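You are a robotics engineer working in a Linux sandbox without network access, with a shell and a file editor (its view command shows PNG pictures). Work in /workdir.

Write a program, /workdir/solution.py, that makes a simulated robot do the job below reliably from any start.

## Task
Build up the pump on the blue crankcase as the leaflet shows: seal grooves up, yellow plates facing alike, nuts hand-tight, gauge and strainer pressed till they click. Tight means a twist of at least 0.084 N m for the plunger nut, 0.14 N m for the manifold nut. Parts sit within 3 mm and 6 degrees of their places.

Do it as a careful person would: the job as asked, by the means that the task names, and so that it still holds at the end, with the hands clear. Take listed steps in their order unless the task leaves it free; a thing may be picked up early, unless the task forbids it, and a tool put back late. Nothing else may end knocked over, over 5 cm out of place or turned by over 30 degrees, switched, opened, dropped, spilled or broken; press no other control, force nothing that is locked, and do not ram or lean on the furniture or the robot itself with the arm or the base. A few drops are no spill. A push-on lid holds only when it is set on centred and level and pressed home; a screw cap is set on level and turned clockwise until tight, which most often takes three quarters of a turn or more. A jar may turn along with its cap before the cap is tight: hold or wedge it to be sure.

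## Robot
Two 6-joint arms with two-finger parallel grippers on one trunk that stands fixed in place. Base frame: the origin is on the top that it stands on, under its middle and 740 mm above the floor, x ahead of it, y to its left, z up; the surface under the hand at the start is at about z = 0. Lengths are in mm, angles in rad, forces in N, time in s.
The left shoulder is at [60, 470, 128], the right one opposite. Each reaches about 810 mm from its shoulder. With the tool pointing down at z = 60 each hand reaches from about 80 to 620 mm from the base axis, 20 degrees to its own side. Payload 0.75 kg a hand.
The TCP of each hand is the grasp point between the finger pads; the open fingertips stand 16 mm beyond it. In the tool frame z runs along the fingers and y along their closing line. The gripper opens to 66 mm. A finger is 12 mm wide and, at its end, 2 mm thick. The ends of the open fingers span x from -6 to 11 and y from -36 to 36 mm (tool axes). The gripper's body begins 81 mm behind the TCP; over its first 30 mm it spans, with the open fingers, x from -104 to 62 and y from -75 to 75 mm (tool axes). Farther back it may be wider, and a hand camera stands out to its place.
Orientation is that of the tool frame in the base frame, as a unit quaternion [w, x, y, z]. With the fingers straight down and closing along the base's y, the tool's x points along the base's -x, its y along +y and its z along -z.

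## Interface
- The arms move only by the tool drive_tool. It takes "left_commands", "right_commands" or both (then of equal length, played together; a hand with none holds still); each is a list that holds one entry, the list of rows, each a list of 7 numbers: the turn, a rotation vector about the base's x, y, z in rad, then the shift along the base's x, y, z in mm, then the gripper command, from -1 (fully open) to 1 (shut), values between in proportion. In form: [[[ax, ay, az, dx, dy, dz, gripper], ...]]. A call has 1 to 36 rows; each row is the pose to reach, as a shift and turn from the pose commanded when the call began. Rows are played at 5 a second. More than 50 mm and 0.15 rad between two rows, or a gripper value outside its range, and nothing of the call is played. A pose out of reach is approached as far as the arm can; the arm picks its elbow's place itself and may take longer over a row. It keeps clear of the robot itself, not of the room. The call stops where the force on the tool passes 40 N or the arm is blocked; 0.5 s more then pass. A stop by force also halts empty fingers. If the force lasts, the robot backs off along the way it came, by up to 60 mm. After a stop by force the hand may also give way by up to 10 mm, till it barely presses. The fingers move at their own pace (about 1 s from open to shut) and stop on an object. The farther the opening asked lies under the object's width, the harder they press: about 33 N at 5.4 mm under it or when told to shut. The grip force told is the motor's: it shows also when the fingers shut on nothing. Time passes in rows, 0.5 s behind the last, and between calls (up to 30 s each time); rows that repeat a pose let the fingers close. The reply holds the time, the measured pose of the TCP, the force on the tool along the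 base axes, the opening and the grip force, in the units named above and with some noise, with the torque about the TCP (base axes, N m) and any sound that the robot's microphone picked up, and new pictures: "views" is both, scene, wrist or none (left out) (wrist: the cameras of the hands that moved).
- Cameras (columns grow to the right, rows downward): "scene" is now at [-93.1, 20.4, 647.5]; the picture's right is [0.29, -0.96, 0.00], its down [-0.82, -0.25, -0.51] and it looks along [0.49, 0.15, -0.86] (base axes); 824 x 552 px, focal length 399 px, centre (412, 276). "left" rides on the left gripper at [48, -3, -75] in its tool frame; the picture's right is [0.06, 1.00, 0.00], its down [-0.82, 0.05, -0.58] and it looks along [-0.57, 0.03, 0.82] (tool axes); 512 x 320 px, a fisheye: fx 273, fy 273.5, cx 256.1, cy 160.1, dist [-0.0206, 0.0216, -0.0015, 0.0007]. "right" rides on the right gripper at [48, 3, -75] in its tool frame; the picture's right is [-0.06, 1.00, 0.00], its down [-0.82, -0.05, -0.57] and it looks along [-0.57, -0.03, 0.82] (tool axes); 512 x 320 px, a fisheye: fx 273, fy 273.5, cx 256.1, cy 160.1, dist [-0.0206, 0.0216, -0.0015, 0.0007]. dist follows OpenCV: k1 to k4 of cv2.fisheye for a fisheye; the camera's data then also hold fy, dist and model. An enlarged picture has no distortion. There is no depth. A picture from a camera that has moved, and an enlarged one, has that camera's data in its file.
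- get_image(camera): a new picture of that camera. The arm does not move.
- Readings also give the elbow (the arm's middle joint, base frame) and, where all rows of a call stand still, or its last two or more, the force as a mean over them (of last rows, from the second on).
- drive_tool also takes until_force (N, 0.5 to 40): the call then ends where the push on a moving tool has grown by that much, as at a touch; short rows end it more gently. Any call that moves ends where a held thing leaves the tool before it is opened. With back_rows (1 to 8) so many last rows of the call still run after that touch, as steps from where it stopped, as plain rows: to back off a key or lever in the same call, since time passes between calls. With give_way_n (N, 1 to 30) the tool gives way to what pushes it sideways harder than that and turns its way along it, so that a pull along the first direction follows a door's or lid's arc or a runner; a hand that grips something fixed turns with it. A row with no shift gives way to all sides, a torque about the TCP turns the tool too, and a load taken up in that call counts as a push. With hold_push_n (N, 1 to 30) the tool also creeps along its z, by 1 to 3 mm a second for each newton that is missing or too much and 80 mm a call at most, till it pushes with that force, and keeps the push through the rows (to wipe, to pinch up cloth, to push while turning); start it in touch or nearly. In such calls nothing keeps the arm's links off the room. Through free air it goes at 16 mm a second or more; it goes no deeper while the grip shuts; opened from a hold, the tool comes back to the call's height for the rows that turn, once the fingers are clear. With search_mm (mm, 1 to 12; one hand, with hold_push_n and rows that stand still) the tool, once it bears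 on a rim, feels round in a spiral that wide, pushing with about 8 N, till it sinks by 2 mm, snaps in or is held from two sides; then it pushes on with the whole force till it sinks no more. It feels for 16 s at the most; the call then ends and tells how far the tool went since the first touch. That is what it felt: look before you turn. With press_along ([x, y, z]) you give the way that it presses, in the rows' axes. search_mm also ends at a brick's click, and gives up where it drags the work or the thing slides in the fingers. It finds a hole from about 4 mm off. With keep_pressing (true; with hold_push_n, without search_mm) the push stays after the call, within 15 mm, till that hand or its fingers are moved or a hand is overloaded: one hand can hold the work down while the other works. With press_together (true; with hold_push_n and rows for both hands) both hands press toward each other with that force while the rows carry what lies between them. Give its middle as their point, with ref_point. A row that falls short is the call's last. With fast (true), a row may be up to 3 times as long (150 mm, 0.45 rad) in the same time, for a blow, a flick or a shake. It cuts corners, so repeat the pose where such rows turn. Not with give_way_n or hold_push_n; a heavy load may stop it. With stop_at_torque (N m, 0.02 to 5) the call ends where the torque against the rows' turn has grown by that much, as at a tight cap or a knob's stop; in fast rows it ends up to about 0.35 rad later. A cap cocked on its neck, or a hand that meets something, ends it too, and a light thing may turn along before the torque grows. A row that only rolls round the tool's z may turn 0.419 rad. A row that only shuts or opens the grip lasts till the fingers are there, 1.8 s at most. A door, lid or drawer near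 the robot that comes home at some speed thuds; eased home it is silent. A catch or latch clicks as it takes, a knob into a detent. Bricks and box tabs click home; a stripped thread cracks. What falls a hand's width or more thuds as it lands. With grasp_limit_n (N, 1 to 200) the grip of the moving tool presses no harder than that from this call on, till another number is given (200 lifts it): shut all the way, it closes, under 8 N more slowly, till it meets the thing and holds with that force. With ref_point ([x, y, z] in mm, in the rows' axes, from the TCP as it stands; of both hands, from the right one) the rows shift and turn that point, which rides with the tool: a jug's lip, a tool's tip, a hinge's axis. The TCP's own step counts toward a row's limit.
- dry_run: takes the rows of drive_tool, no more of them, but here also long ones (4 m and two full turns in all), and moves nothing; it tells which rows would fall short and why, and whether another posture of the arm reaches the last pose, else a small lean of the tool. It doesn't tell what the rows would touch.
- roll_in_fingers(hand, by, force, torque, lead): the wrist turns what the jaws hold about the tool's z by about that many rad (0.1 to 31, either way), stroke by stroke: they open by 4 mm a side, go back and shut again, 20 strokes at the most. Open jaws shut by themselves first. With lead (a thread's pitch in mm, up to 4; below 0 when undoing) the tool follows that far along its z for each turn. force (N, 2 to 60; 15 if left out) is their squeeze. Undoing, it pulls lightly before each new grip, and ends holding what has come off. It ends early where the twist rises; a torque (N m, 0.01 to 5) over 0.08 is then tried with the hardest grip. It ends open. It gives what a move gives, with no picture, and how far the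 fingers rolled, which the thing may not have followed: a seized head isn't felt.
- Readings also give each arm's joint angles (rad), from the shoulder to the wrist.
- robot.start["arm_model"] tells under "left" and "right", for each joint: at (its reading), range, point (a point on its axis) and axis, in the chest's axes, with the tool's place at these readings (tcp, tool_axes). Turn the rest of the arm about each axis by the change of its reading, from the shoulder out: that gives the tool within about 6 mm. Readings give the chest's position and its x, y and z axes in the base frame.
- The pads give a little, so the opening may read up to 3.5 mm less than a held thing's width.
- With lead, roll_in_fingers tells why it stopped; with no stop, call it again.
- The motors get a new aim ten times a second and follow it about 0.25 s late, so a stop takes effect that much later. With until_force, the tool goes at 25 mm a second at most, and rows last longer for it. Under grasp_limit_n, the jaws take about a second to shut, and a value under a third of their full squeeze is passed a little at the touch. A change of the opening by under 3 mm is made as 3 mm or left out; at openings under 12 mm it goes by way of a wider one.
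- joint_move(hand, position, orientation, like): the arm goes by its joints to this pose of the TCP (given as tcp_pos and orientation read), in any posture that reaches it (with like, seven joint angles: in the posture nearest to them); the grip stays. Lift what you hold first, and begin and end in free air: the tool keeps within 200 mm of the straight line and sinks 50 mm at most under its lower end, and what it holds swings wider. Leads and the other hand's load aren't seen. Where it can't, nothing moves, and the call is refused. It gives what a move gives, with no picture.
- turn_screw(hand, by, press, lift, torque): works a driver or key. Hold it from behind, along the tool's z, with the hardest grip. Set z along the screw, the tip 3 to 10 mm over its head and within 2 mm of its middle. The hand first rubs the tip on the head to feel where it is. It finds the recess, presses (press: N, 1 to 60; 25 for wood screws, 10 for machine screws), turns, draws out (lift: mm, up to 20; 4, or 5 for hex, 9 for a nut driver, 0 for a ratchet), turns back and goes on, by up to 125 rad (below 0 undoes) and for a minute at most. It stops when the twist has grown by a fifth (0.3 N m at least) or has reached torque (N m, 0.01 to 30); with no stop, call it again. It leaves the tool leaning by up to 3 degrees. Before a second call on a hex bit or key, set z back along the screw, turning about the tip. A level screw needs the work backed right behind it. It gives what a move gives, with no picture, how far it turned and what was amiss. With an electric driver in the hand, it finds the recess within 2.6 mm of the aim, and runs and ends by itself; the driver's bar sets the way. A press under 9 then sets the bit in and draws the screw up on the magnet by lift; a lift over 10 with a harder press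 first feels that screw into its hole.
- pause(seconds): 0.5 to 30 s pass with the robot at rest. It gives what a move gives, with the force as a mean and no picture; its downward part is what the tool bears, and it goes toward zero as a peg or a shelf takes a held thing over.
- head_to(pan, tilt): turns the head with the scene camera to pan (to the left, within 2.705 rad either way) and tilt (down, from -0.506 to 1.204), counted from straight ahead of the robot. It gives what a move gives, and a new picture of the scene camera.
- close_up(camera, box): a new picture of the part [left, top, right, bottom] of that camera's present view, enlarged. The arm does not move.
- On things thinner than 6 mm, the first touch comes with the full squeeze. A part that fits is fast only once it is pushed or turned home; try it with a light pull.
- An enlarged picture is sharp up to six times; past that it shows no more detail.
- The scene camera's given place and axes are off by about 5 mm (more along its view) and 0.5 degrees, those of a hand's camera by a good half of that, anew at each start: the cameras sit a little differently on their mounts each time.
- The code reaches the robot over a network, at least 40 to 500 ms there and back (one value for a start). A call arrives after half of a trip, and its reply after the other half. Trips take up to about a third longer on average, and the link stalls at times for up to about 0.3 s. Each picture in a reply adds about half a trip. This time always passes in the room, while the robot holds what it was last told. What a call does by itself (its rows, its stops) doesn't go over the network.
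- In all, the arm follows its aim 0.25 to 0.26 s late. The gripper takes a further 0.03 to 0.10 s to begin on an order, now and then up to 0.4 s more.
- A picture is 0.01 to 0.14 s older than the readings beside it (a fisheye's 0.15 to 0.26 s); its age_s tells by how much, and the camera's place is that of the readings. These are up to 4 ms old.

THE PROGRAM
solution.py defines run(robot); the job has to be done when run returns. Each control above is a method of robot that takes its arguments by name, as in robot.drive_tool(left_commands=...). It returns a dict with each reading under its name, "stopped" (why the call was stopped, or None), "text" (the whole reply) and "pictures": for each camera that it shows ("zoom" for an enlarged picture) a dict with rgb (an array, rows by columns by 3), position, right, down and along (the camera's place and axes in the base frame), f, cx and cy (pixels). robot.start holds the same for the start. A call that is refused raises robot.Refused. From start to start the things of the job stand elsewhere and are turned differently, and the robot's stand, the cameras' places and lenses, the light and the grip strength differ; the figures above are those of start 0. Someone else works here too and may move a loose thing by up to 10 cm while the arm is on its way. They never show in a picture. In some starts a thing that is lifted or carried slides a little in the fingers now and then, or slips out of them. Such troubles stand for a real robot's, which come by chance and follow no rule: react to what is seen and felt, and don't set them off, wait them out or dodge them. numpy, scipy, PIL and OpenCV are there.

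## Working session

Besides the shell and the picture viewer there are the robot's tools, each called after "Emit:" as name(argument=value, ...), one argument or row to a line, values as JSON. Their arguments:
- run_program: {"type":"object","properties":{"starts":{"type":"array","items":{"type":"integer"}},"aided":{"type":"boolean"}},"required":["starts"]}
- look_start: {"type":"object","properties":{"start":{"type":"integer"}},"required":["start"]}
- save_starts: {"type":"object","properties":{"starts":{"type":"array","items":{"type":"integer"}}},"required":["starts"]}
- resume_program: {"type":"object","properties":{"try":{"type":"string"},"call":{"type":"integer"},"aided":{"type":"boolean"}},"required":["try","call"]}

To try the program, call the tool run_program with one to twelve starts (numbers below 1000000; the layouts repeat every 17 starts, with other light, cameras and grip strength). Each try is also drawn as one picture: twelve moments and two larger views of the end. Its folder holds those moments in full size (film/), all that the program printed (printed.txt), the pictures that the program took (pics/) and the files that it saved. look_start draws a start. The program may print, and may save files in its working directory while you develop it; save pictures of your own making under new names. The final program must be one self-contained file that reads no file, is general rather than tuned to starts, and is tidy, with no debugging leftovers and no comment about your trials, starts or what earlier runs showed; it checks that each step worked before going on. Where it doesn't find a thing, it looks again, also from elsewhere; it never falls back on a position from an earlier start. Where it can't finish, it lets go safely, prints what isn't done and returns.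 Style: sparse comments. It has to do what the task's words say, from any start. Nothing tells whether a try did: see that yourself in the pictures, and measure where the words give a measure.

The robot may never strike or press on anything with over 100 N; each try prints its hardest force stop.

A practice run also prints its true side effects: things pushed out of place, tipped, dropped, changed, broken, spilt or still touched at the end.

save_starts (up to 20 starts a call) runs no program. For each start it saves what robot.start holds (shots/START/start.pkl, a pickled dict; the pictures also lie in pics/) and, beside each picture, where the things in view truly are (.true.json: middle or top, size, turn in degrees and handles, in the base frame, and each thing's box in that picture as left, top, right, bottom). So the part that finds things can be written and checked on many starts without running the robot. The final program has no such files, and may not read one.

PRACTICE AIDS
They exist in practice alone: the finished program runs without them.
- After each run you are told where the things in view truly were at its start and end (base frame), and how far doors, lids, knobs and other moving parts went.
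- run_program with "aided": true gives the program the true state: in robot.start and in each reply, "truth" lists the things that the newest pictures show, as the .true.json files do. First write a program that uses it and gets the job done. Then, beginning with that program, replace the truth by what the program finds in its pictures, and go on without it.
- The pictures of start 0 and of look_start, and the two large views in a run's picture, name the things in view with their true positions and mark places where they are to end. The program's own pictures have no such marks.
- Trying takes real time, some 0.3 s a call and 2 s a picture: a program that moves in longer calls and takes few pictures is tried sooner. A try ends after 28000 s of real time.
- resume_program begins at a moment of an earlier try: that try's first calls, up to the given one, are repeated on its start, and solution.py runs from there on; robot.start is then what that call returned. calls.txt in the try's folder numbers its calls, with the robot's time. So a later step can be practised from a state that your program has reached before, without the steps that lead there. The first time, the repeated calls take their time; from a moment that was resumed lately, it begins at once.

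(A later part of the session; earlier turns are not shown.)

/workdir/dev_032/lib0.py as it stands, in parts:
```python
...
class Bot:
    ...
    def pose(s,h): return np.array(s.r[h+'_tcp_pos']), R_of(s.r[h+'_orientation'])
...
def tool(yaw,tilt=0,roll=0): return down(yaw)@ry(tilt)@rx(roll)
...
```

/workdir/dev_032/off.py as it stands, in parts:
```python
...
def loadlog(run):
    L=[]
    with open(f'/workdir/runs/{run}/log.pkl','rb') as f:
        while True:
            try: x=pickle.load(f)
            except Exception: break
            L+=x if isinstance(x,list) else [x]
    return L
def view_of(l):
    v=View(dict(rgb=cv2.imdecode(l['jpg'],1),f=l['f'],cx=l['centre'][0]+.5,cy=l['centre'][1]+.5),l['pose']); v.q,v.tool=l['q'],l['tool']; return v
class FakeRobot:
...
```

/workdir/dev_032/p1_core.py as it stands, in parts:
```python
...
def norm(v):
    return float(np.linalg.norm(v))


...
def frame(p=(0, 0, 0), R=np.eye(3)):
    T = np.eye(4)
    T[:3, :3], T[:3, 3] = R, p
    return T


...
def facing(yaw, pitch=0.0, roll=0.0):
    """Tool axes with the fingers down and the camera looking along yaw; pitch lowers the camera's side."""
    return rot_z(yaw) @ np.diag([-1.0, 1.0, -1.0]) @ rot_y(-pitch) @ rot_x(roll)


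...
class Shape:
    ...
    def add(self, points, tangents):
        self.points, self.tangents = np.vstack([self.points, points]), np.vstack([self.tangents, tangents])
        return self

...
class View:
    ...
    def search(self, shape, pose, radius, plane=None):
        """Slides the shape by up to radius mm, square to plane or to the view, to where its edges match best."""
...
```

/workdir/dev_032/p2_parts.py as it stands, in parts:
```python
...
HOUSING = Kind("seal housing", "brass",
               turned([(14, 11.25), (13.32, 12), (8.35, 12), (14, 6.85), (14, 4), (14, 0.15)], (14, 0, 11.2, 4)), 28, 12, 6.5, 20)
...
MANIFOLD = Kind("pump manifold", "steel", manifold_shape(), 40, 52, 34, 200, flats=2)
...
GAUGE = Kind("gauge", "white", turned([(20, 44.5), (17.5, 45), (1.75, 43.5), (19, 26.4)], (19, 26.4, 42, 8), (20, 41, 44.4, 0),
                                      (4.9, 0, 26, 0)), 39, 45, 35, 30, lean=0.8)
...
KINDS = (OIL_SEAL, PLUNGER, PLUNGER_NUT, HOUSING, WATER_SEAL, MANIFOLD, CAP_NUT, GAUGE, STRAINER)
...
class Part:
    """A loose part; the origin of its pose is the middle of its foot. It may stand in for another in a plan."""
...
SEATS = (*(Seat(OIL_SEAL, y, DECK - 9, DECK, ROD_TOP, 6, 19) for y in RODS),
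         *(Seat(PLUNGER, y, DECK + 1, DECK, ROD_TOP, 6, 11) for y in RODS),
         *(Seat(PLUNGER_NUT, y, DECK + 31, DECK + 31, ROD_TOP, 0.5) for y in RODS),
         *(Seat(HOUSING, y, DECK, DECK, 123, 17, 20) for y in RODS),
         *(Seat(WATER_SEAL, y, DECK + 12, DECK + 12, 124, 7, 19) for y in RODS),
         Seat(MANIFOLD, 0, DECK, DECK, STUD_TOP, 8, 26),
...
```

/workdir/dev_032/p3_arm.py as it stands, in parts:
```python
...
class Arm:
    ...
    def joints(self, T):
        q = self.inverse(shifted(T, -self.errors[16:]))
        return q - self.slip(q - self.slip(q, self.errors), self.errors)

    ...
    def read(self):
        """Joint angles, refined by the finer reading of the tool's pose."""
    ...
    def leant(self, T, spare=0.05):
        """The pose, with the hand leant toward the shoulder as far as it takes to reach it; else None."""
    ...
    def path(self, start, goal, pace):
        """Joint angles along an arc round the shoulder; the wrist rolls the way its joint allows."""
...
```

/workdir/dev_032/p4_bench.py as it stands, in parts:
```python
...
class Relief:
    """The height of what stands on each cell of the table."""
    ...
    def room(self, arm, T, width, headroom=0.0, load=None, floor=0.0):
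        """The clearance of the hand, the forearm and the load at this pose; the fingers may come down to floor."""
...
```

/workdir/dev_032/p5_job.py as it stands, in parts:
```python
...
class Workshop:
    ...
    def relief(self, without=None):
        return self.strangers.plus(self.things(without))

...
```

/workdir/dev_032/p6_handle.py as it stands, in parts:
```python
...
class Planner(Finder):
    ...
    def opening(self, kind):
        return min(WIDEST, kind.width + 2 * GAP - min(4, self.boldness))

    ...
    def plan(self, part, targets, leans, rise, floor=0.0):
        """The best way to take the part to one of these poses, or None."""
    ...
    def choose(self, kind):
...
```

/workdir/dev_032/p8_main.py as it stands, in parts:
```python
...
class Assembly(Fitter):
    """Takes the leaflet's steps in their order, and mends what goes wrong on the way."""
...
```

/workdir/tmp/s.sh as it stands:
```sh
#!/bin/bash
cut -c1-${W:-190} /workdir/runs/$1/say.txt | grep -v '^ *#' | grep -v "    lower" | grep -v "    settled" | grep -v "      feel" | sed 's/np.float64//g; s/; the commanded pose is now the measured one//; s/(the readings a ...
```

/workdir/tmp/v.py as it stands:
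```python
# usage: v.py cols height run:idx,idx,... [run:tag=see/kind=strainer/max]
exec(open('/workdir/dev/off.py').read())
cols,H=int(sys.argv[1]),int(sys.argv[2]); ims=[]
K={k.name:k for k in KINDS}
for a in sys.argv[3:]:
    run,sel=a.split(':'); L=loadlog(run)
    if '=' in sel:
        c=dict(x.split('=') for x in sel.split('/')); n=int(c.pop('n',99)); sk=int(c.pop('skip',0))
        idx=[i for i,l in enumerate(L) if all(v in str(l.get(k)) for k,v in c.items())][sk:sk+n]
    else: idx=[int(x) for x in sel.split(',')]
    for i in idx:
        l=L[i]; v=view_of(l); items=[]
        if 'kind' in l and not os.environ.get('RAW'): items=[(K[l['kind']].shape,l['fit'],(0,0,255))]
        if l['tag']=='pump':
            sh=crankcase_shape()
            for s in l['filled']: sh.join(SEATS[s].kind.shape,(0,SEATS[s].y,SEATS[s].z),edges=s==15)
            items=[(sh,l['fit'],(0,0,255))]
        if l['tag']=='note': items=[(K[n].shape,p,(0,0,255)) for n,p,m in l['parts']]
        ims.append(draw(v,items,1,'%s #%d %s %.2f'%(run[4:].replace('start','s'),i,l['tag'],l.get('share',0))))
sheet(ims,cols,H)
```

View /workdir/tmp/o.png

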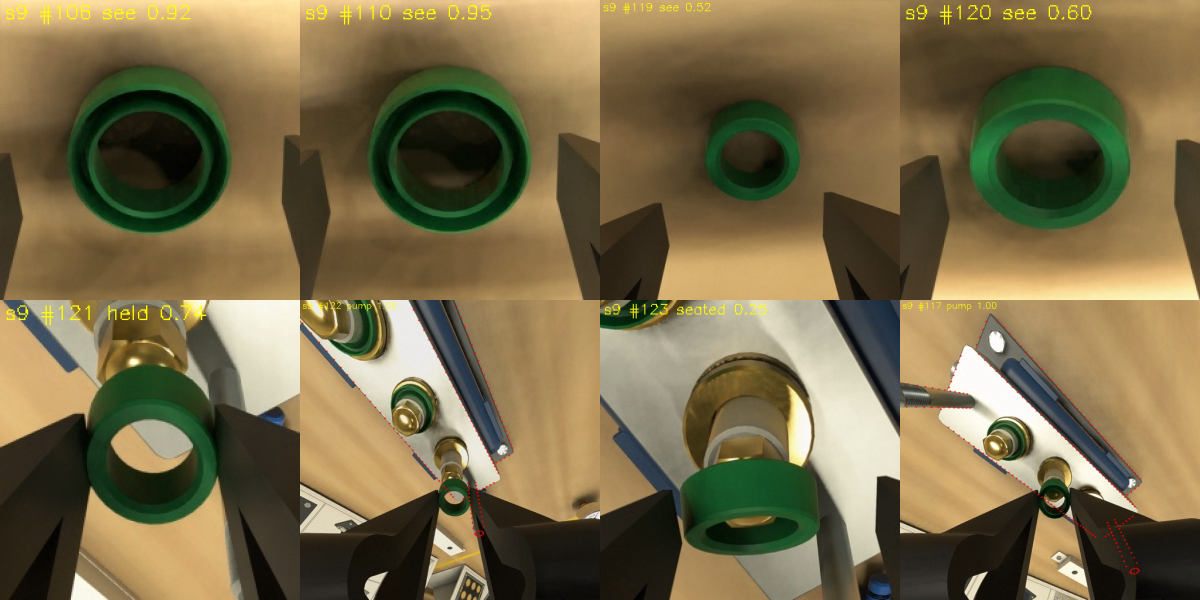

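```bash
cd /workdir && for s in 9 13 15; do grep -B14 -A10 "TROUBLE.*not in the hand" runs/032_start$s/say.txt | sed 's/np.float64//g' | cut -c1-170; echo ------; done
```

```text
  see plunger nut [445.44 -50.74   0.73] moved [-0.09  0.13  0.59] 0.745
    settled 1 [ 0.12  0.71 -0.19 11.06  2.42  2.94]
    settled 2 [-0.02  0.41  0.61 -6.2   3.39  4.39]
  shut 12.3 25.1 [-0.24  0.22  1.04] 1251.3
      #84 held
  held [ 3.66 -0.03 17.44] change [-0.44 -0.02  0.45  0.01  0.95  0.11] 0.887 12.3
      #85 pump
  pump [ 0.24  0.03  0.07 -0.03 -0.09  0.  ] 0.992 191.361
    settled 4 [ 0.77  0.4  -1.24  9.36 -9.97  1.56]
    lower [-1.23 -1.36 -3.74] [4.5, 7.9, 3.0]
    lower [-0.39  0.31 -0.36] [4.1, 7.0, 3.3]
  peck (0, 0, 0) 0.358 12.3 1264.8
  first turn 3.142 at -0.117 pull 4.963 12.3 [-7.9, -14.2, -14.8]
  STOPPED 681 drive_tool stopped in row 3 (right hand): the held thing left the tool; the commanded pose is now the measured one
TROUBLE the plunger nut is not in the hand 1274.8 [wall 766 cpu 77]
      #86 seated
  seated [-0.27 -0.14  7.51] 0.885 82.336
  range -4.257 1.143 left 7.512
    settled 2 [ 0.68 -0.36  0.56 -6.43  1.38 -4.75]
  stroke 0 0.02 -3.13 left 6.89 None 12.4 [-0.4   0.97  0.95] 1295.1
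    settled 3 [-0.14 -0.82  0.9   5.77  2.94  6.04]
      #87 seated
  seated [ 0.17 -0.02  7.19] 0.839 101.508
  stroke 1 0.01 -3.13 left 5.57 None 12.3 [0.02 0.76 1.59] 1313.4
    settled 2 [1.03 0.65 0.96 4.4  7.34 4.49]
------
      #136 held
  held [ 2.67 -0.1  19.42] change [ 0.99 -0.1  -0.65 -0.08  0.2   0.07] 0.8 18.3
      #137 pump
  pump [ 0.02 -0.18  0.4  -0.03 -0.13  0.02] 0.975 146.255
    settled 3 [ 0.08  0.18 -1.15 -2.21  0.85  2.37]
    lower [ 0.67  0.46 -6.91] [-6.1, -14.6, -6.1]
    lower [-0.57 -1.67 -6.78] [2.6, 6.0, 3.4]
    lower [-0.47 -1.76 -4.19] [4.1, 9.9, 4.2]
    lower [-0.87 -0.25 -2.74] [5.8, 12.8, 2.7]
    lower [-0.25 -0.07 -2.25] [6.0, 10.9, 3.8]
    lower [-0.87  0.12  0.86] [6.6, 14.8, 5.6]
  peck (0, 0, 0) -0.86 18.3 2097.8
  first turn 3.142 at -0.927 pull 6.638 18.3 [-5.2, -9.3, -14.0]
  STOPPED 1127 drive_tool stopped in row 3 (right hand): the held thing left the tool; the commanded pose is now the measured one
TROUBLE the manifold nut is not in the hand 2107.9 [wall 1303 cpu 134]
      #138 seated
  seated [-0.14 -0.18  7.58] 0.891 93.587
  range -4.269 1.131 left 7.58
    settled 2 [ 0.25  1.32 -0.78 -0.47 -1.16 -1.91]
  stroke 0 0.06 -3.14 left 6.94 None 18.5 [-0.91  0.64 -0.87] 2129.7
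    settled 2 [0.12 0.15 0.42 0.16 4.93 1.65]
      #139 seated
  seated [0.45 0.85 6.48] 0.781 90.644
  stroke 1 0.0 -3.14 left 4.85 None 18.5 [-1.24  1.05  0.37] 2147.4
    settled 2 [-0.1  -0.17  0.8  -0.84 -1.53 -0.76]
------
  see plunger nut [212.73 256.47   0.64] moved [0.14 0.14 0.04] 0.821
    settled 0 [  1.23   0.25  -0.44  -3.39   6.91 -24.  ]
    settled 1 [ 0.42  0.37  0.72  5.87 -6.1  -8.39]
  shut 12.4 24.2 [0.4  0.48 0.76] 992.9
      #74 held
  held [ 2.57 -0.06 17.63] change [ 0.21 -0.06  0.14 -0.04  0.68  0.04] 0.892 12.4
      #75 pump
  pump [ 0.03  0.09 -0.24  0.05 -0.05 -0.04] 0.971 179.697
    settled 3 [ 0.01 -0.2   1.57 -2.8  -9.53  1.38]
    lower [-0.14 -0.42 -1.2 ] [4.8, -6.6, -0.9]
    lower [-0.44  0.18 -0.54] [5.8, -11.8, 3.6]
  peck (0, 0, 0) 0.54 12.4 1008.8
  STOPPED 509 drive_tool stopped in row 6 (left hand): the held thing left the tool; the commanded pose is now the measured one
  first turn 3.142 at 0.505 pull 11.2 0.0 [3.7, -8.7, 3.1]
TROUBLE the plunger nut is not in the hand 1026.3 [wall 613 cpu 60]
      #76 seated
  seated [-0.32  0.06  7.87] 0.886 93.05
  range -4.27 1.13 left 7.871
    settled 2 [ 0.28 -1.46 -0.3   3.57 -2.89 -2.14]
  stroke 0 0.09 -3.14 left 7.23 None 12.4 [ 0.14 -0.29 -0.51] 1042.6
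    settled 2 [ 0.96 -0.12 -0.22 -0.1   0.44 -1.85]
      #77 seated
  seated [ 0.02 -0.06  6.75] 0.804 94.928
  stroke 1 0.0 -3.14 left 5.13 None 12.4 [-0.85 -0.97 -0.21] 1062.0
    settled 2 [ 0.33 -0.79 -0.71 -0.16 -1.99  2.76]
------
```

```bash
cd /workdir && for s in 0 4 7 8 9 10 11 12 13 14 15 16; do grep -h "  held" runs/032_start$s/say.txt | python3 -c "
import sys,re
for l in sys.stdin:
    m=re.search(r'change \[(.*?)\] (\S+) (\S+)',l); c=[float(x) for x in m[1].split()]
    if max(map(abs,c[:3]))>3.2 or max(map(abs,c[3:5]))>4 or float(m[2])<.55: print($s,l.strip()[:120])
"; done; grep -H "left the tool" runs/032_start*/say.txt | grep STOPPED -c; grep -H -B2 "STOPPED.*left the tool" runs/032_start*/say.txt | grep -v STOPPED | awk '{print $2}' | sort | uniq -c
```

```text
0 held [ 3.81 -0.01 18.53] change [-0.73 -0.01 -0.02  0.05  4.01 -0.  ] 0.732 18.8
4 held [ 1.22  0.17 22.91] change [ 1.52  0.17 -3.44 -0.44  2.25 -0.24] 0.653 17.3
4 held [ 2.95 -0.07 19.38] change [-0.17 -0.07 -0.65  0.06 -0.55  0.07] 0.545 18.2
8 held [-15.61  -0.17  27.04] change [ 0.59 -0.17 -0.68 -0.02 -0.05  0.  ] 0.499 20.5
10 held [ 4.19 -0.14 20.86] change [-0.05 -0.14 -2.57  0.05  4.06 -0.11] 0.685 18.5
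11 held [ 3.82 -0.13 20.35] change [-0.34 -0.13 -0.29  0.02  0.35 -0.03] 0.539 18.2
12 held [ 0.91  0.29 22.85] change [ 0.64  0.25 -3.8  -0.12  0.54  0.02] 0.762 16.8
13 held [ 0.29  0.01 17.83] change [ 3.66  0.02  0.58 -0.09  0.65 -0.19] 0.894 12.1
13 held [ 2.72 -0.11 20.73] change [ 1.02  0.01 -0.83  0.29  4.91  0.32] 0.751 18.7
14 held [ 3.68  0.06 21.1 ] change [-0.7   0.06 -1.65 -0.04  0.61 -0.04] 0.493 21.1
14 held [ 7.12 -0.17 21.47] change [-0.32 -0.17 -1.51 -0.72  6.28 -0.43] 0.807 19.2
14 held [ 1.03 -0.41 47.53] change [ 0.22  2.92 -0.54 -1.87  0.35 -0.17] 0.186 37.8
14 held [-2.83 -0.08 41.56] change [ 0.03  7.05  7.09  8.98  0.01 -0.06] 0.763 37.8
11
     10 
      1 after
      1 before
      2 first
      8 lower
      4 peck
      2 press
      2 settled
      2 shut
```

```bash
cd /workdir && for s in 4 13; do tmp/s.sh 032_start$s | grep -B7 -A7 "no clear way" | cut -c1-150; echo -----; done; tmp/s.sh 032_start13 | grep -B5 -A4 -E "not where|no room" | cut -c1-170; grep -h "first turn" runs/032_start*/say.txt | awk '{printf "%s/%s ", $5,$7}'
```

```text
  TEXT 1382 drive_tool ['heard: snap']
    press 14 [-0.3, -3.8, 19.0] [273.69  68.6  148.01] 1
  pressed 0.267 20.5
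  seated [-0.23  0.24  0.42] 0.59 51.291
DONE strainer 21 high 0.42 t 2570.8 [wall 1717 cpu 137]
PLAN gauge [ 64.58 131.44  22.76] -> -21 left lean 0 merit 15.518 bold 0 t 2570.8 [wall 1719 cpu 138]
  tight route -15.998
TROUBLE there is no clear way for the arm 2570.8 [wall 1720 cpu 139]
PLAN gauge [ 64.58 131.44  22.76] -> -21 left lean 0.2 merit 15.8 bold 0 t 2576.3 [wall 1723 cpu 140]
  tight route -14.838
TROUBLE there is no clear way for the arm 2576.3 [wall 1724 cpu 141]
PLAN gauge [ 64.58 131.44  22.76] -> -21 left lean -0.2 merit 15.285 bold 0 t 2580.8 [wall 1726 cpu 142]
  tight route -14.214
TROUBLE there is no clear way for the arm 2580.8 [wall 1727 cpu 143]
PLAN gauge [ 64.58 131.44  22.76] -> -21 left lean 0.4 merit 14.0 bold 0 t 2585.5 [wall 1730 cpu 145]
  tight route -14.751
TROUBLE there is no clear way for the arm 2585.5 [wall 1731 cpu 145]
PLAN gauge [ 64.58 131.44  22.76] -> -21 right lean 0.4 merit 12.998 bold 0 t 2590.0 [wall 1733 cpu 146]
  tight route -8.509
  see gauge [ 66.72 129.88  -1.1 ] moved [ 2.14 -1.56 -1.36] 0.883
  see gauge [ 66.7  130.05  -1.66] moved [-0.01  0.17 -0.56] 0.848
  shut 39.2 32.6 [-0.59 -1.82 -1.13] 2618.5
  held [18.41 -0.17 46.64] change [ 0.13 -0.15 -1.64  0.26  0.38 -0.  ] 0.982 39.2
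  pump [-0.24  0.4   0.45  0.48  0.05  0.03] 0.99 180.173
-----
  pump [ 0.33  0.56 -0.09  0.28 -0.08  0.07] 0.999 115.89
  peck (0, 0, 0) -0.115 26.8 1635.8
  home -0.389 26.8 1641.7
  seated [0.14 0.19 0.84] 0.936 123.581
DONE seal housing 0.0 high 0.841 t 1646.6 [wall 971 cpu 101]
PLAN seal housing [ 57.66 -87.03   5.97] -> 42.0 left lean 0 merit 12.897 bold 0 t 1646.6 [wall 973 cpu 103]
  tight route -16.841
TROUBLE there is no clear way for the arm 1655.8 [wall 976 cpu 103]
PLAN seal housing [ 57.66 -87.03   5.97] -> 42.0 left lean -0.2 merit 10.629 bold 0 t 1659.0 [wall 982 cpu 106]
  tight route -1.0
  see seal housing [ 57.48 -88.51  -0.88] moved [-0.18 -1.48 -0.85] 0.546
  see seal housing [ 57.62 -88.66  -1.2 ] moved [ 0.14 -0.15 -0.32] 0.634
  shut 26.6 18.2 [ 0.33  0.69 -0.71] 1680.3
  held [ 2.12 -0.01 18.09] change [-0.03 -0.    1.89 -0.13  0.   -0.  ] 0.855 26.6
  pump [ 0.13  0.29 -0.02  0.    0.04 -0.  ] 0.993 150.976
-----
  seated [0.06 0.28 1.55] 0.799 97.447
DONE plunger nut -42.0 high 1.554 t 857.7 [wall 550 cpu 57]
PLAN plunger nut [462.26  90.36   6.26] -> 0.0 left lean 0 merit 12.784 bold 0 t 857.7 [wall 553 cpu 59]
  see plunger nut [460.31  90.87  -0.84] moved [-1.95  0.51 -0.8 ] 0.663
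  see plunger nut [458.15  86.68   0.46] moved [-2.16 -4.19  1.31] 0.306
TROUBLE the plunger nut is not where it was 871.6 [wall 560 cpu 60]
SEARCH [458.77  94.21   0.  ] [('plunger nut', 367.0, -7.0, 1, (0.91)), ('plunger nut', 462.0, 90.0, 1, (0.86))] lacking 0 883.4
PLAN plunger nut [462.31  90.34   6.29] -> 0.0 left lean 0 merit 12.806 bold 0 t 883.4 [wall 573 cpu 64]
  see plunger nut [458.69  88.24  -2.24] moved [-3.62 -2.1  -2.23] 0.311
TROUBLE the plunger nut is not where it was 897.8 [wall 576 cpu 65]
SEARCH [457.78  95.46   0.  ] [('plunger nut', 367.0, -7.0, 1, (0.91)), ('plunger nut', 462.0, 90.0, 1, (0.84))] lacking 0 910.0
PLAN plunger nut [462.34  90.35   6.3 ] -> 0.0 left lean 0 merit 12.806 bold 0 t 910.0 [wall 589 cpu 70]
  see plunger nut [459.91  90.95  -0.83] moved [-2.43  0.61 -0.83] 0.717
  see plunger nut [457.91  87.51  -0.92] moved [-2.   -3.44 -0.08] 0.358
--
  stroke 12 0.12 -0.24 left -0.54 left the tool 13.9 [-0.46  0.1   0.25] 1163.1
  seated [ 0.37 -0.04 -0.72] 0.861 105.014
DONE plunger nut 0.0 high -0.72 t 1166.2 [wall 722 cpu 76]
PLAN plunger nut [366.53  -6.53   6.37] -> 42.0 left lean 0 merit -0.272 bold 0 t 1166.2 [wall 722 cpu 77]
  see plunger nut [365.4   -6.56  -1.07] moved [-1.14 -0.03 -1.14] 0.684
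TROUBLE there is no room to grip the plunger nut 1172.4 [wall 725 cpu 78]
PLAN plunger nut [365.4   -6.56   5.23] -> [165.   0.   0.] right lean -0.4 merit 12.938 bold 0 t 1175.8 [wall 730 cpu 81]
  see plunger nut [366.88  -6.11  -1.62] moved [ 1.49  0.45 -0.55] 0.765
  see plunger nut [366.43  -6.41  -1.27] moved [-0.45 -0.3   0.35] 0.768
  shut 12.3 24.8 [ 0.01 -0.36  0.77] 1206.5
1.295/0.063 -0.039/0.725 0.341/-0.005 -0.431/1.241 0.159/0.417 -0.053/0.312 0.755/0.204 -0.358/0.327 1.13/0.443 -0.901/0.063 -1.252/0.324 1.531/0.092 0.471/0.34 0.794/0.134 -2.051/0.554 -1.372/0.381 0.973/2.375 0.174/2.327 -0.019/0.344 -0.927/6.638 -1.502/0.482 -0.946/0.31 -0.592/0.367 0.384/0.322 -1.585/2.806 0.737/2.835 0.505/11.2 0.811/0.243 -1.765/1.48 -1.339/0.804 -0.542/0.308 -1.072/0.32 0.53/0.324 -1.086/0.406 -0.912/0.31 0.135/0.081 -0.104/2.166 -0.308/0.31 -1.495/0.372 -1.711/0.41 -1.075/0.344 -1.805/0.153 0.127/0.23 0.816/0.415 0.116/0.276 0.654/0.147 -0.899/0.575 -1.46/1.708 0.323/0.603 -0.646/2.13 -0.117/4.963 
```

```bash
cd /workdir && grep -B1 -E "  see " runs/032_start13/say.txt | grep -B1 -E " 0\.[2345][0-9]*$" | cut -c1-120; for s in 0 4 7 8 9 10 11 12 13 14 15 16; do grep -B1 -E "  see " runs/032_start$s/say.txt | paste - - - | awk -v s=$s '{sh=$NF; if($NF=="--") sh=$(NF-1); if (sh<0.58) print s,$1,$4,$5,sh}' ; done | tr '\n' ';'
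```

```text
      #47 see
  see ceramic plunger [67.18 62.51  0.54] moved [-0.72 -1.69  0.52] 0.495
--
      #71 see
  see plunger nut [458.15  86.68   0.46] moved [-2.16 -4.19  1.31] 0.306
--
      #74 see
  see plunger nut [458.69  88.24  -2.24] moved [-3.62 -2.1  -2.23] 0.311
--
      #78 see
  see plunger nut [457.91  87.51  -0.92] moved [-2.   -3.44 -0.08] 0.358
--
      #108 see
  see seal housing [ 57.48 -88.51  -0.88] moved [-0.18 -1.48 -0.85] 0.546
--
      #145 see
  see manifold nut [163.81  -0.33   0.83] moved [-2.19 -0.89  0.58] 0.529
      #146 see
  see manifold nut [164.01  -0.43   0.93] moved [ 0.2 -0.1  0.1] 0.596
--
      #152 see
  see strainer [326.67 271.29  10.33] moved [-0.76 -0.31 -0.59] 0.558
      #153 see
  see strainer [326.49 271.05  10.09] moved [-0.18 -0.24 -0.24] 0.576
0 see [168.26 -14.36 0.543;8 -- see ceramic 0.0;10 #84 plunger nut 0.493;11 #120 water seal 0.006;12 -- see manifold 0.571;13 see [460.31 90.87 0.306;13 -- see plunger 0.311;13 #78 plunger nut 0.358;13 -- see manifold 0.529;14 #59 ceramic plunger 0.002;14 see [339.71 171.09 0.386;14 #202 manifold nut 0.0;14 #228 manifold nut 0.0;14 #254 manifold nut 0.0;14 #284 manifold nut 0.0;14 #310 manifold nut 0.0;14 #340 manifold nut 0.0;14 #366 manifold nut 0.0;14 #392 manifold nut 0.0;14 #418 manifold nut 0.0;15 -- see ceramic 0.576;15 see [ 170.74 0.488;
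```

```bash
cd /workdir && python tmp/v.py 4 300 032_start13:70,71,74,78,47 032_start10:84 032_start14:202,200
```

```text
(no output)
```

View /workdir/tmp/o.png

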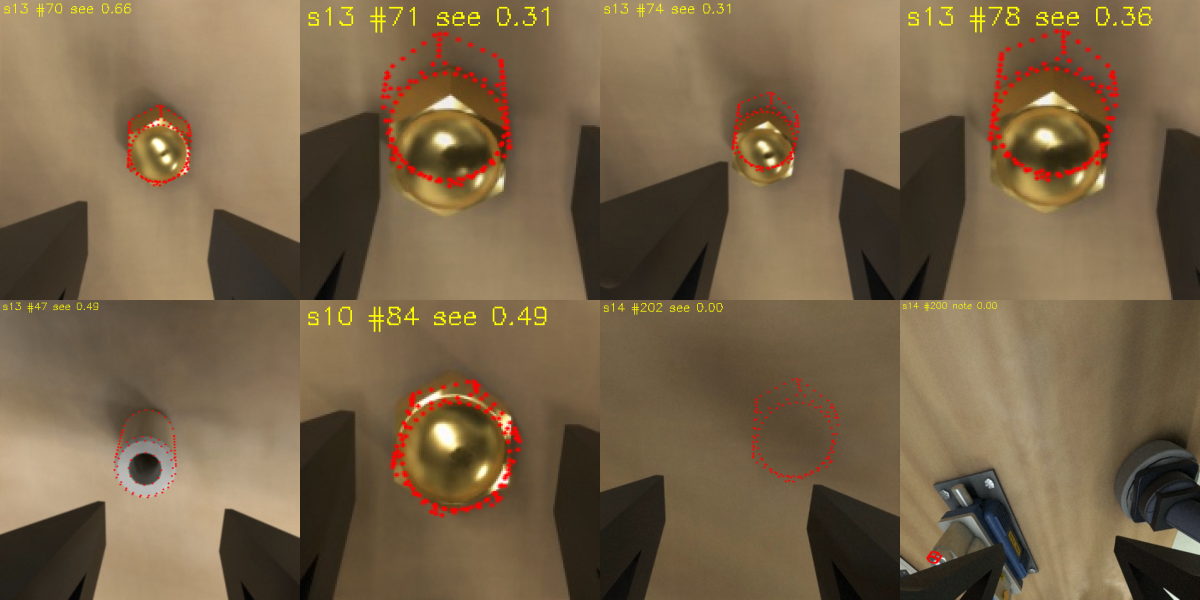

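```bash
cd /workdir && cat >> dev/off.py <<'E'
def state_at(run,idx,L=None):
    """An Assembly as it stood at log entry idx (parts that were seen by a hand since the last map are dropped)."""
    L=L or loadlog(run); s=int(run.split('start')[1])%17; job=Assembly(FakeRobot(s)); K={k.name:k for k in KINDS}
    w=max(i for i in range(idx+1) if L[i]['tag']=='wide'); W=L[w]
    job.bench.pump=W['pump']; job.bench.wide=view_of(W); job.strangers=Relief(np.float32(W['heights']))
    for a,e in zip(job.arms,W['errors']): a.errors=e
    job.parts=[Part(K[n],p,m) for n,p,m in W['parts']]; filled=list(W['filled']); last=None
    for l in L[w:idx+1]:
        if l['tag']=='see': last=l
        if l['tag']=='held' and last is not None:
            job.parts=[p for p in job.parts if norm(p.pose[:3,3]-last['fit'][:3,3])>15]; last=None
        if l['tag']=='seated' and l['seat'] not in filled: filled.append(l['seat'])
    job.filled=[SEATS[k] for k in filled]; job.empty=[x for x in SEATS if x not in job.filled]
    for a in job.arms: a.q=a.joints(frame(a.shoulder+(200,0,172),facing(0))); a.aim=a.q.copy(); job.parked.add(a)
    if L[idx].get('arm'):
        a=job.arms[L[idx]['arm']=='right']; a.q=L[idx]['q']; a.aim=a.q.copy(); a.width=L[idx]['width']; job.parked.discard(a)
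    return job
E
grep -B3 "PLAN gauge" runs/032_start4/say.txt | head -3;  grep -B4 -m1 "PLAN seal housing \[ 57" runs/032_start13/say.txt | head -3
cat > tmp/t2.py <<'E'
exec(open('/workdir/dev/off.py').read())
def say(*a): print(*a)
for run,idx,kind in (('032_start4',int(sys.argv[1]),GAUGE),('032_start13',int(sys.argv[2]),HOUSING),('032_start9',123,MANIFOLD)):
    job=state_at(run,idx); job.link.reply=dict(job.link.reply); plan=job.choose(kind); arm=plan.arm
    goal=job.above(plan.part,plan.source@plan.grip,25); start=arm.tool(); relief=job.relief()
    print(arm.q,arm.joints(goal),goal[:3,3],'room at goal',relief.room(arm,goal,job.opening(kind)))
    for h in (200,240,280,320):
        above=[arm.leant(frame((T[0,3],T[1,3],h),T[:3,:3]),0.0) for T in (start,goal)]
        if any(T is None for T in above): print(h,'none'); continue
        print(h,[(int(relief.room(arm,arm.tool(q),job.opening(kind),10))) for q in arm.path(*above,20)][::2])
E
```

```text
      #145 seated
  seated [-0.23  0.24  0.42] 0.59 51.291
DONE strainer 21 high 0.42 t 2570.8 [wall 1717 cpu 137]
  home -0.389 26.8 1641.7
      #107 seated
  seated [0.14 0.19 0.84] 0.936 123.581
```

```bash
cd /workdir && python tmp/t2.py 145 107 2>&1 | cut -c1-200
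```

```text
PLAN gauge [ 64.58 131.44  22.76] -> -21 left lean 0 merit 15.531200389864686 bold 0 t 0.0 
[ 1.51  0.61  1.32 -1.13  1.83 -1.02] [ 1.59  0.06  1.99 -0.04  1.09  1.92] [ 67.73 132.41  85.86] room at goal 45.0
200 [13, 9, 4, -2, -7, -16, -23, -28, -27, -25, -27, -13, 5, 14, 16, 18, 24, 29, 35, 41, 45]
240 [13, 9, 4, -2, -6, -14, -22, -27, -29, -24, -26, -19, 1, 14, 14, 17, 22, 26, 32, 39, 44]
280 [13, 9, 6, 1, -5, -11, -19, -25, -30, -26, -25, -23, -11, 7, 14, 14, 18, 24, 29, 35, 39, 44]
320 [13, 9, 7, 1, -3, -11, -17, -25, -29, -29, -25, -22, -14, 1, 14, 14, 17, 21, 26, 32, 36, 41, 45]
PLAN seal housing [ 57.66 -87.03   5.97] -> 42.0 left lean 0 merit 12.908218418124495 bold 0 t 0.0 
[-0.05 -0.49  1.79  0.12  1.83 -0.04] [1.53 0.8  0.89 0.12 1.44 0.61] [ 59.63 -89.67  52.37] room at goal 13.0
200 [58, 68, 82, 98, 100, 100, 81, 80, 100, 100, 100, 100, 100, 100, 100, 75, 50, 31, 16, 6]
240 [100, 100, 100, 100, 100, 100, 100, 99, 100, 100, 100, 100, 100, 100, 100, 72, 43, 21, 4, -5]
280 [100, 100, 100, 100, 100, 100, 100, 100, 100, 100, 100, 100, 100, 100, 99, 69, 42, 19, -2, -16]
320 [100, 100, 100, 100, 100, 100, 100, 100, 100, 100, 100, 100, 100, 100, 93, 65, 42, 19, 1, -16]
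PLAN pump manifold [  19.07 -181.16   26.26] -> 0 right lean 0 merit 17.503692809962953 bold 0 t 0.0 
[ 1.16  0.58  1.   -0.01  1.53  0.17] [ 1.75 -0.11  2.16 -0.03  1.06 -2.23] [  17.02 -183.75   93.48] room at goal 17.0
200 [100, 100, 100, 100, 100, 81, 64, 11, -5, 11, 28, 30, 40, 53, 55, 49, 45]
240 [100, 100, 100, 100, 100, 81, 64, 11, -5, 11, 28, 30, 40, 53, 65, 71, 65]
280 [100, 100, 100, 100, 99, 80, 59, 11, -3, 15, 29, 32, 40, 53, 65, 77, 85]
320 [100, 100, 100, 100, 98, 80, 52, 11, -2, 21, 32, 34, 42, 55, 67, 77, 85]
```

```bash
cd /workdir && for s in 16 8; do grep -B22 -A8 "STOPPED.*force" runs/032_start$s/say.txt | sed 's/np.float64//g' | cut -c1-140; echo -----; done; for s in 4 8 11 12 13 15 16; do echo $s $(grep -E "snap|    press (14|19|18|25)|DONE (gauge|strainer)" runs/032_start$s/say.txt | tail -9 | sed -E 's/.*heard: ([a-z]*).*/\1/; s/ *press ([0-9]+) \[.*, (.*)\] \[.*/p\1:\2/; s/DONE ([a-z]*) .* high ([^ ]*) .*/\1=\2/'); done
```

```text
    lower [ 0.32  0.74 -6.08] [3.9, -4.0, 3.2]
    lower [ 0.26  0.7  -6.26] [4.5, -5.1, 9.5]
    lower [ 0.31  0.69 -6.12] [-2.5, 5.7, 7.2]
  before tamp 3.119 25.9
    press 10 [4.0, -5.2, 17.5] [273.27 143.06 151.12] 0
  after tamp 3.256 25.9
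    settled 2 [ 0.48  0.93 -0.14  0.31  6.35  2.79]
    lower [ -0.8    1.58 -10.9 ] [2.1, -2.9, 3.9]
    lower [ 0.29 -0.04 -6.28] [-4.5, 7.6, -2.7]
    lower [-1.03  1.89 -6.13] [3.6, -4.2, 8.2]
    lower [-1.08  1.92 -6.19] [4.1, -3.3, 9.9]
    lower [-1.04  1.83 -6.36] [3.6, -3.9, 11.4]
  before tamp 3.361 25.9
    press 18 [0.3, -2.0, 34.8] [274.53 142.18 151.25] 0
  after tamp 3.45 25.9
    settled 0 [0.06 0.85 0.76 2.76 3.3  9.39]
    lower [-0.91  1.6  -8.55] [3.7, -5.1, 3.0]
    lower [-0.    0.18 -6.22] [-4.3, 8.4, -1.4]
    lower [-0.44  0.55 -6.17] [1.4, -1.1, 5.7]
    lower [-0.57  0.76 -6.33] [1.7, -1.8, 7.4]
    lower [-0.41  0.78 -6.24] [-3.5, 7.0, 8.6]
  before tamp 3.239 25.9
  STOPPED 948 drive_tool stopped in row 13 (left hand): the force on the tool passed its limit at 44 N (the readings are from after the stop
    press 25 [0.0, -0.9, 0.9] [274.13 143.11 151.3 ] 0
  after tamp 3.334 25.9
      #126 seated
  seated [-0.54 -0.52  2.55] 0.901 206.248
DONE pump manifold 0 high 2.55 t 1955.8 [wall 1250 cpu 113]
PLAN manifold nut [177.56 172.96   9.71] -> -76.0 left lean 0 merit 15.6 bold 0 t 1955.8 [wall 1251 cpu 114]
      #127 see
  see manifold nut [177.38 172.11   1.03] moved [-0.18 -0.85  0.97] 0.637
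-----
    press 19 [-1.8, 6.2, 33.6] [276.3   74.35 151.99] 0
  pressed 0.863 20.5
      #146 seated
  seated [-0.   -0.64  2.19] 0.558 46.85
    settled 4 [ 0.1   0.12 -1.   -7.18  1.61 -0.07]
    lower [-0.15  0.67 -6.5 ] [3.5, -5.1, 4.1]
    lower [-0.14  0.96 -3.68] [5.7, -8.1, 8.0]
    lower [-0.06  1.07 -3.64] [5.4, -7.4, 10.7]
    lower [-0.08  1.03 -3.65] [3.2, -5.9, 12.8]
    lower [-0.14  1.1  -3.71] [3.3, -4.5, 13.8]
  before tamp 0.714 15.8
    press 18 [-2.6, 7.0, 31.6] [276.04  66.69 172.29] 0
  after tamp 0.701 15.5
    settled 5 [ 0.   -0.8  -0.93 -3.18  6.97  2.26]
    lower [ 0.62  0.04 -7.42] [3.4, -5.0, 2.7]
    lower [ 0.45  0.15 -5.44] [3.0, -6.0, 3.0]
    lower [-0.1   0.02 -4.41] [0.5, 1.1, 3.5]
    lower [ 0.18 -0.27 -3.83] [5.3, -8.9, 8.8]
    lower [ 0.31 -0.27 -3.74] [-4.5, 7.8, 1.3]
    lower [ 0.05 -0.1  -3.74] [4.9, -7.5, 10.8]
    lower [ 0.15 -0.1  -3.74] [-3.7, 8.2, 7.6]
  before tamp 0.737 15.5
  STOPPED 1377 drive_tool stopped in row 12 (left hand): the force on the tool passed its limit at 40 N (the readings are from after the sto
    press 25 [3.3, -7.3, 1.6] [276.25  67.55 172.69] 0
  after tamp 0.84 15.5
      #147 seated
  seated [ 0.34 -0.51 -2.61] 0.285 24.214
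DONE strainer 21 high 0.84 t 2892.0 [wall 1870 cpu 140]
PLAN gauge [185.1  115.7   22.67] -> -21 left lean 0 merit 15.612 bold 0 t 2892.0 [wall 1871 cpu 141]
      #148 see
  see gauge [187.51 115.69   0.57] moved [ 2.41 -0.01  0.41] 0.781
-----
4 snap p14:19.0 strainer=0.42 p14:17.1 snap p19:29.3 gauge=-0.528
8 p14:21.5 p19:33.6 p18:31.6 p25:1.6 strainer=0.84 snap p14:23.8 gauge=0.045
11 snap p14:20.4 strainer=2.625 snap p14:27.4 gauge=-0.432
12 snap p14:22.9 strainer=1.08 snap p14:20.6 gauge=-0.12
13 snap p14:25.3 strainer=-0.489 p14:18.2 snap p19:25.8 gauge=-0.07
15 snap p14:23.2 strainer=0.762 snap p14:19.0 gauge=0.352
16 p18:34.8 p25:0.9 snap p14:22.2 strainer=1.159 snap p14:17.1 gauge=-0.069
```

```bash
cd /workdir && for k in "oil seal" "ceramic plunger" "seal housing" "water seal" "pump manifold"; do echo "$k:" $(grep -h "DONE $k" runs/032_start*/say.txt | sed -E 's/.*high ([^ ]*) .*/\1/' | sort -n | awk '{printf "%.1f ",$1}'); done; echo; grep -h "  peck" runs/032_start*/say.txt | grep -v "(0, 0, 0)" | wc -l;  grep -h "  peck" runs/032_start*/say.txt | awk '{print $5}' | sort -n | tail -12 | tr '\n' ' '; echo; grep -h "  seated" runs/032_start*/say.txt | awk '{print $(NF-1)}' | sort -n | head -50 | tr '\n' ' '; echo; grep -H "  home" runs/032_start*/say.txt | awk '$3>2.5{print $1,$3,$4}' | sed 's/runs.032_//; s/.say.txt//' | tr '\n' ';'
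```

```text
oil seal: -2.1 -2.0 -2.0 -1.9 -1.8 -1.7 -1.7 -1.6 -1.6 -1.6 -1.5 -1.5 -1.4 -1.4 -1.4 -1.3 -1.3 -1.3 -1.3 -1.2 -1.2 -1.1 -1.1 -1.1 -1.1 -1.1 -1.0 -0.9 -0.8 -0.5 -0.5 -0.3 -0.3 -0.1 1.0 1.7
ceramic plunger: -0.5 -0.3 -0.2 -0.2 -0.1 -0.0 0.1 0.1 0.2 0.2 0.2 0.2 0.2 0.2 0.3 0.3 0.3 0.3 0.3 0.3 0.3 0.5 0.5 0.6 0.6 0.6 0.6 0.7 0.8 0.8 0.8 0.9 0.9 0.9 1.0 1.1
seal housing: -0.9 -0.4 -0.3 -0.2 -0.2 -0.1 -0.1 -0.1 -0.0 0.0 0.1 0.2 0.2 0.2 0.2 0.3 0.3 0.3 0.3 0.3 0.4 0.4 0.4 0.4 0.4 0.5 0.5 0.6 0.6 0.6 0.7 0.7 0.7 0.8 0.8 1.5
water seal: -8.6 -1.2 -0.6 -0.5 -0.2 -0.1 0.1 0.4 0.4 0.5 0.5 0.5 0.6 0.6 0.7 0.8 0.9 0.9 0.9 1.0 1.0 1.0 1.2 1.2 1.2 1.3 1.3 1.3 1.3 1.3 1.6 1.6 1.7 2.1 2.4
pump manifold: 0.2 0.2 0.3 0.5 0.7 0.7 1.0 2.5

4
2.077 2.94 4.337 4.476 4.619 4.938 5.131 5.208 5.392 5.71 5.757 15.405 
0.164 0.181 0.197 0.201 0.203 0.214 0.223 0.226 0.228 0.231 0.245 0.248 0.251 0.252 0.254 0.264 0.266 0.27 0.27 0.285 0.487 0.506 0.524 0.535 0.543 0.547 0.558 0.562 0.566 0.567 0.576 0.584 0.59 0.592 0.599 0.608 0.613 0.618 0.626 0.63 0.633 0.65 0.651 0.666 0.669 0.67 0.674 0.684 0.685 0.692 
start0: 6.044 23.0;start0: 6.163 22.7;start0: 5.968 23.0;start10: 5.546 23.3;start10: 3.621 23.0;start10: 11.925 23.3;start10: 11.757 15.1;start11: 7.124 22.8;start11: 7.047 23.4;start11: 8.421 23.2;start12: 7.019 23.2;start12: 6.819 23.2;start12: 6.516 23.2;start13: 6.185 23.3;start13: 7.159 22.9;start13: 7.437 23.1;start13: 9.432 39.4;start14: 6.209 22.9;start14: 5.851 23.2;start14: 4.396 22.9;start14: 6.76 23.9;start15: 7.429 23.3;start15: 6.324 23.1;start15: 12.04 23.3;start16: 6.083 23.4;start16: 5.633 23.0;start16: 8.259 23.4;start16: 3.02 37.8;start4: 5.765 23.2;start4: 8.684 22.9;start4: 6.338 23.2;start4: 8.472 39.2;start7: 9.439 23.1;start7: 6.601 23.1;start7: 6.495 22.8;start7: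 14.508 23.1;start8: 7.706 23.1;start8: 8.188 22.8;start8: 6.59 23.4;start9: 7.741 22.8;start9: 7.602 23.2;start9: 9.347 22.8;start9: 11.374 15.0;start9: 13.333 23.0;start9: 32.088 37.9;
```

```bash
cd /workdir && awk '/PLAN strainer/{f=1} /PLAN gauge/{f=0} f' runs/032_start8/say.txt | sed 's/np.float64//g' | cut -c1-140 | head -50; grep -c heard runs/032_start8/say.txt;  python tmp/v.py 4 300 032_start8:144,145,146,147 032_start11:tag=seated/kind=strainer 032_start4:tag=seated/kind=strainer 032_start16:126 032_start13:tag=seated/kind=gauge
```

```text
PLAN strainer [238.08 211.96  11.03] -> 21 left lean -0.9 merit 17.35 bold 0 t 2785.4 [wall 1793 cpu 136]
      #142 see
  see strainer [252.86 212.66  12.51] moved [-1.73 -2.16  1.48] 0.537
      #143 see
  see strainer [252.85 212.65  12.09] moved [-0.01 -0.01 -0.42] 0.573
    settled 1 [ 0.3  -0.92  0.7   2.22 -7.63 10.07]
    settled 0 [-0.1  -0.23  0.16  3.13  0.01 -4.21]
  shut 20.5 27.9 [ 0.72 -1.63  0.94] 2803.5
      #144 held
  held [-15.61  -0.17  27.04] change [ 0.59 -0.17 -0.68 -0.02 -0.05  0.  ] 0.499 20.5
      #145 pump
  pump [-0.15  0.86  0.19  0.47 -0.38 -0.06] 0.913 104.034
    settled 4 [ -0.11   0.09   0.45 -12.99   0.86  -9.73]
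    lower [-0.39 -1.19 -0.88] [3.6, -3.3, 3.3]
    lower [ 0.59 -0.02  1.57] [-1.5, 0.6, 1.4]
  peck (0, 0, 0) -1.573 20.5 2825.1
    lower [ 0.21  1.47 -7.03] [0.9, -1.3, 4.8]
    lower [-1.09  0.82 -4.47] [0.6, 1.2, 2.2]
    lower [ 0.05  0.73 -2.76] [4.6, -5.9, 3.8]
    lower [ 0.1   0.74 -2.78] [-1.8, 3.4, 3.4]
    lower [-0.06  1.33 -2.79] [-2.2, 3.4, 7.8]
    lower [-0.25  1.25 -2.88] [-2.5, 8.2, 8.7]
  home 0.882 20.5 2832.5
    press 14 [-1.5, 1.5, 21.5] [276.55  74.52 152.2 ] 0
  pressed 0.931 20.5
    press 19 [-1.8, 6.2, 33.6] [276.3   74.35 151.99] 0
  pressed 0.863 20.5
      #146 seated
  seated [-0.   -0.64  2.19] 0.558 46.85
    settled 4 [ 0.1   0.12 -1.   -7.18  1.61 -0.07]
    lower [-0.15  0.67 -6.5 ] [3.5, -5.1, 4.1]
    lower [-0.14  0.96 -3.68] [5.7, -8.1, 8.0]
    lower [-0.06  1.07 -3.64] [5.4, -7.4, 10.7]
    lower [-0.08  1.03 -3.65] [3.2, -5.9, 12.8]
    lower [-0.14  1.1  -3.71] [3.3, -4.5, 13.8]
  before tamp 0.714 15.8
    press 18 [-2.6, 7.0, 31.6] [276.04  66.69 172.29] 0
  after tamp 0.701 15.5
    settled 5 [ 0.   -0.8  -0.93 -3.18  6.97  2.26]
    lower [ 0.62  0.04 -7.42] [3.4, -5.0, 2.7]
    lower [ 0.45  0.15 -5.44] [3.0, -6.0, 3.0]
    lower [-0.1   0.02 -4.41] [0.5, 1.1, 3.5]
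    lower [ 0.18 -0.27 -3.83] [5.3, -8.9, 8.8]
    lower [ 0.31 -0.27 -3.74] [-4.5, 7.8, 1.3]
    lower [ 0.05 -0.1  -3.74] [4.9, -7.5, 10.8]
    lower [ 0.15 -0.1  -3.74] [-3.7, 8.2, 7.6]
  before tamp 0.737 15.5
  STOPPED 1377 drive_tool stopped in row 12 (left hand): the force on the tool passed its limit at 40 N (the readings are from after the sto
    press 25 [3.3, -7.3, 1.6] [276.25  67.55 172.69] 0
  after tamp 0.84 15.5
1
```

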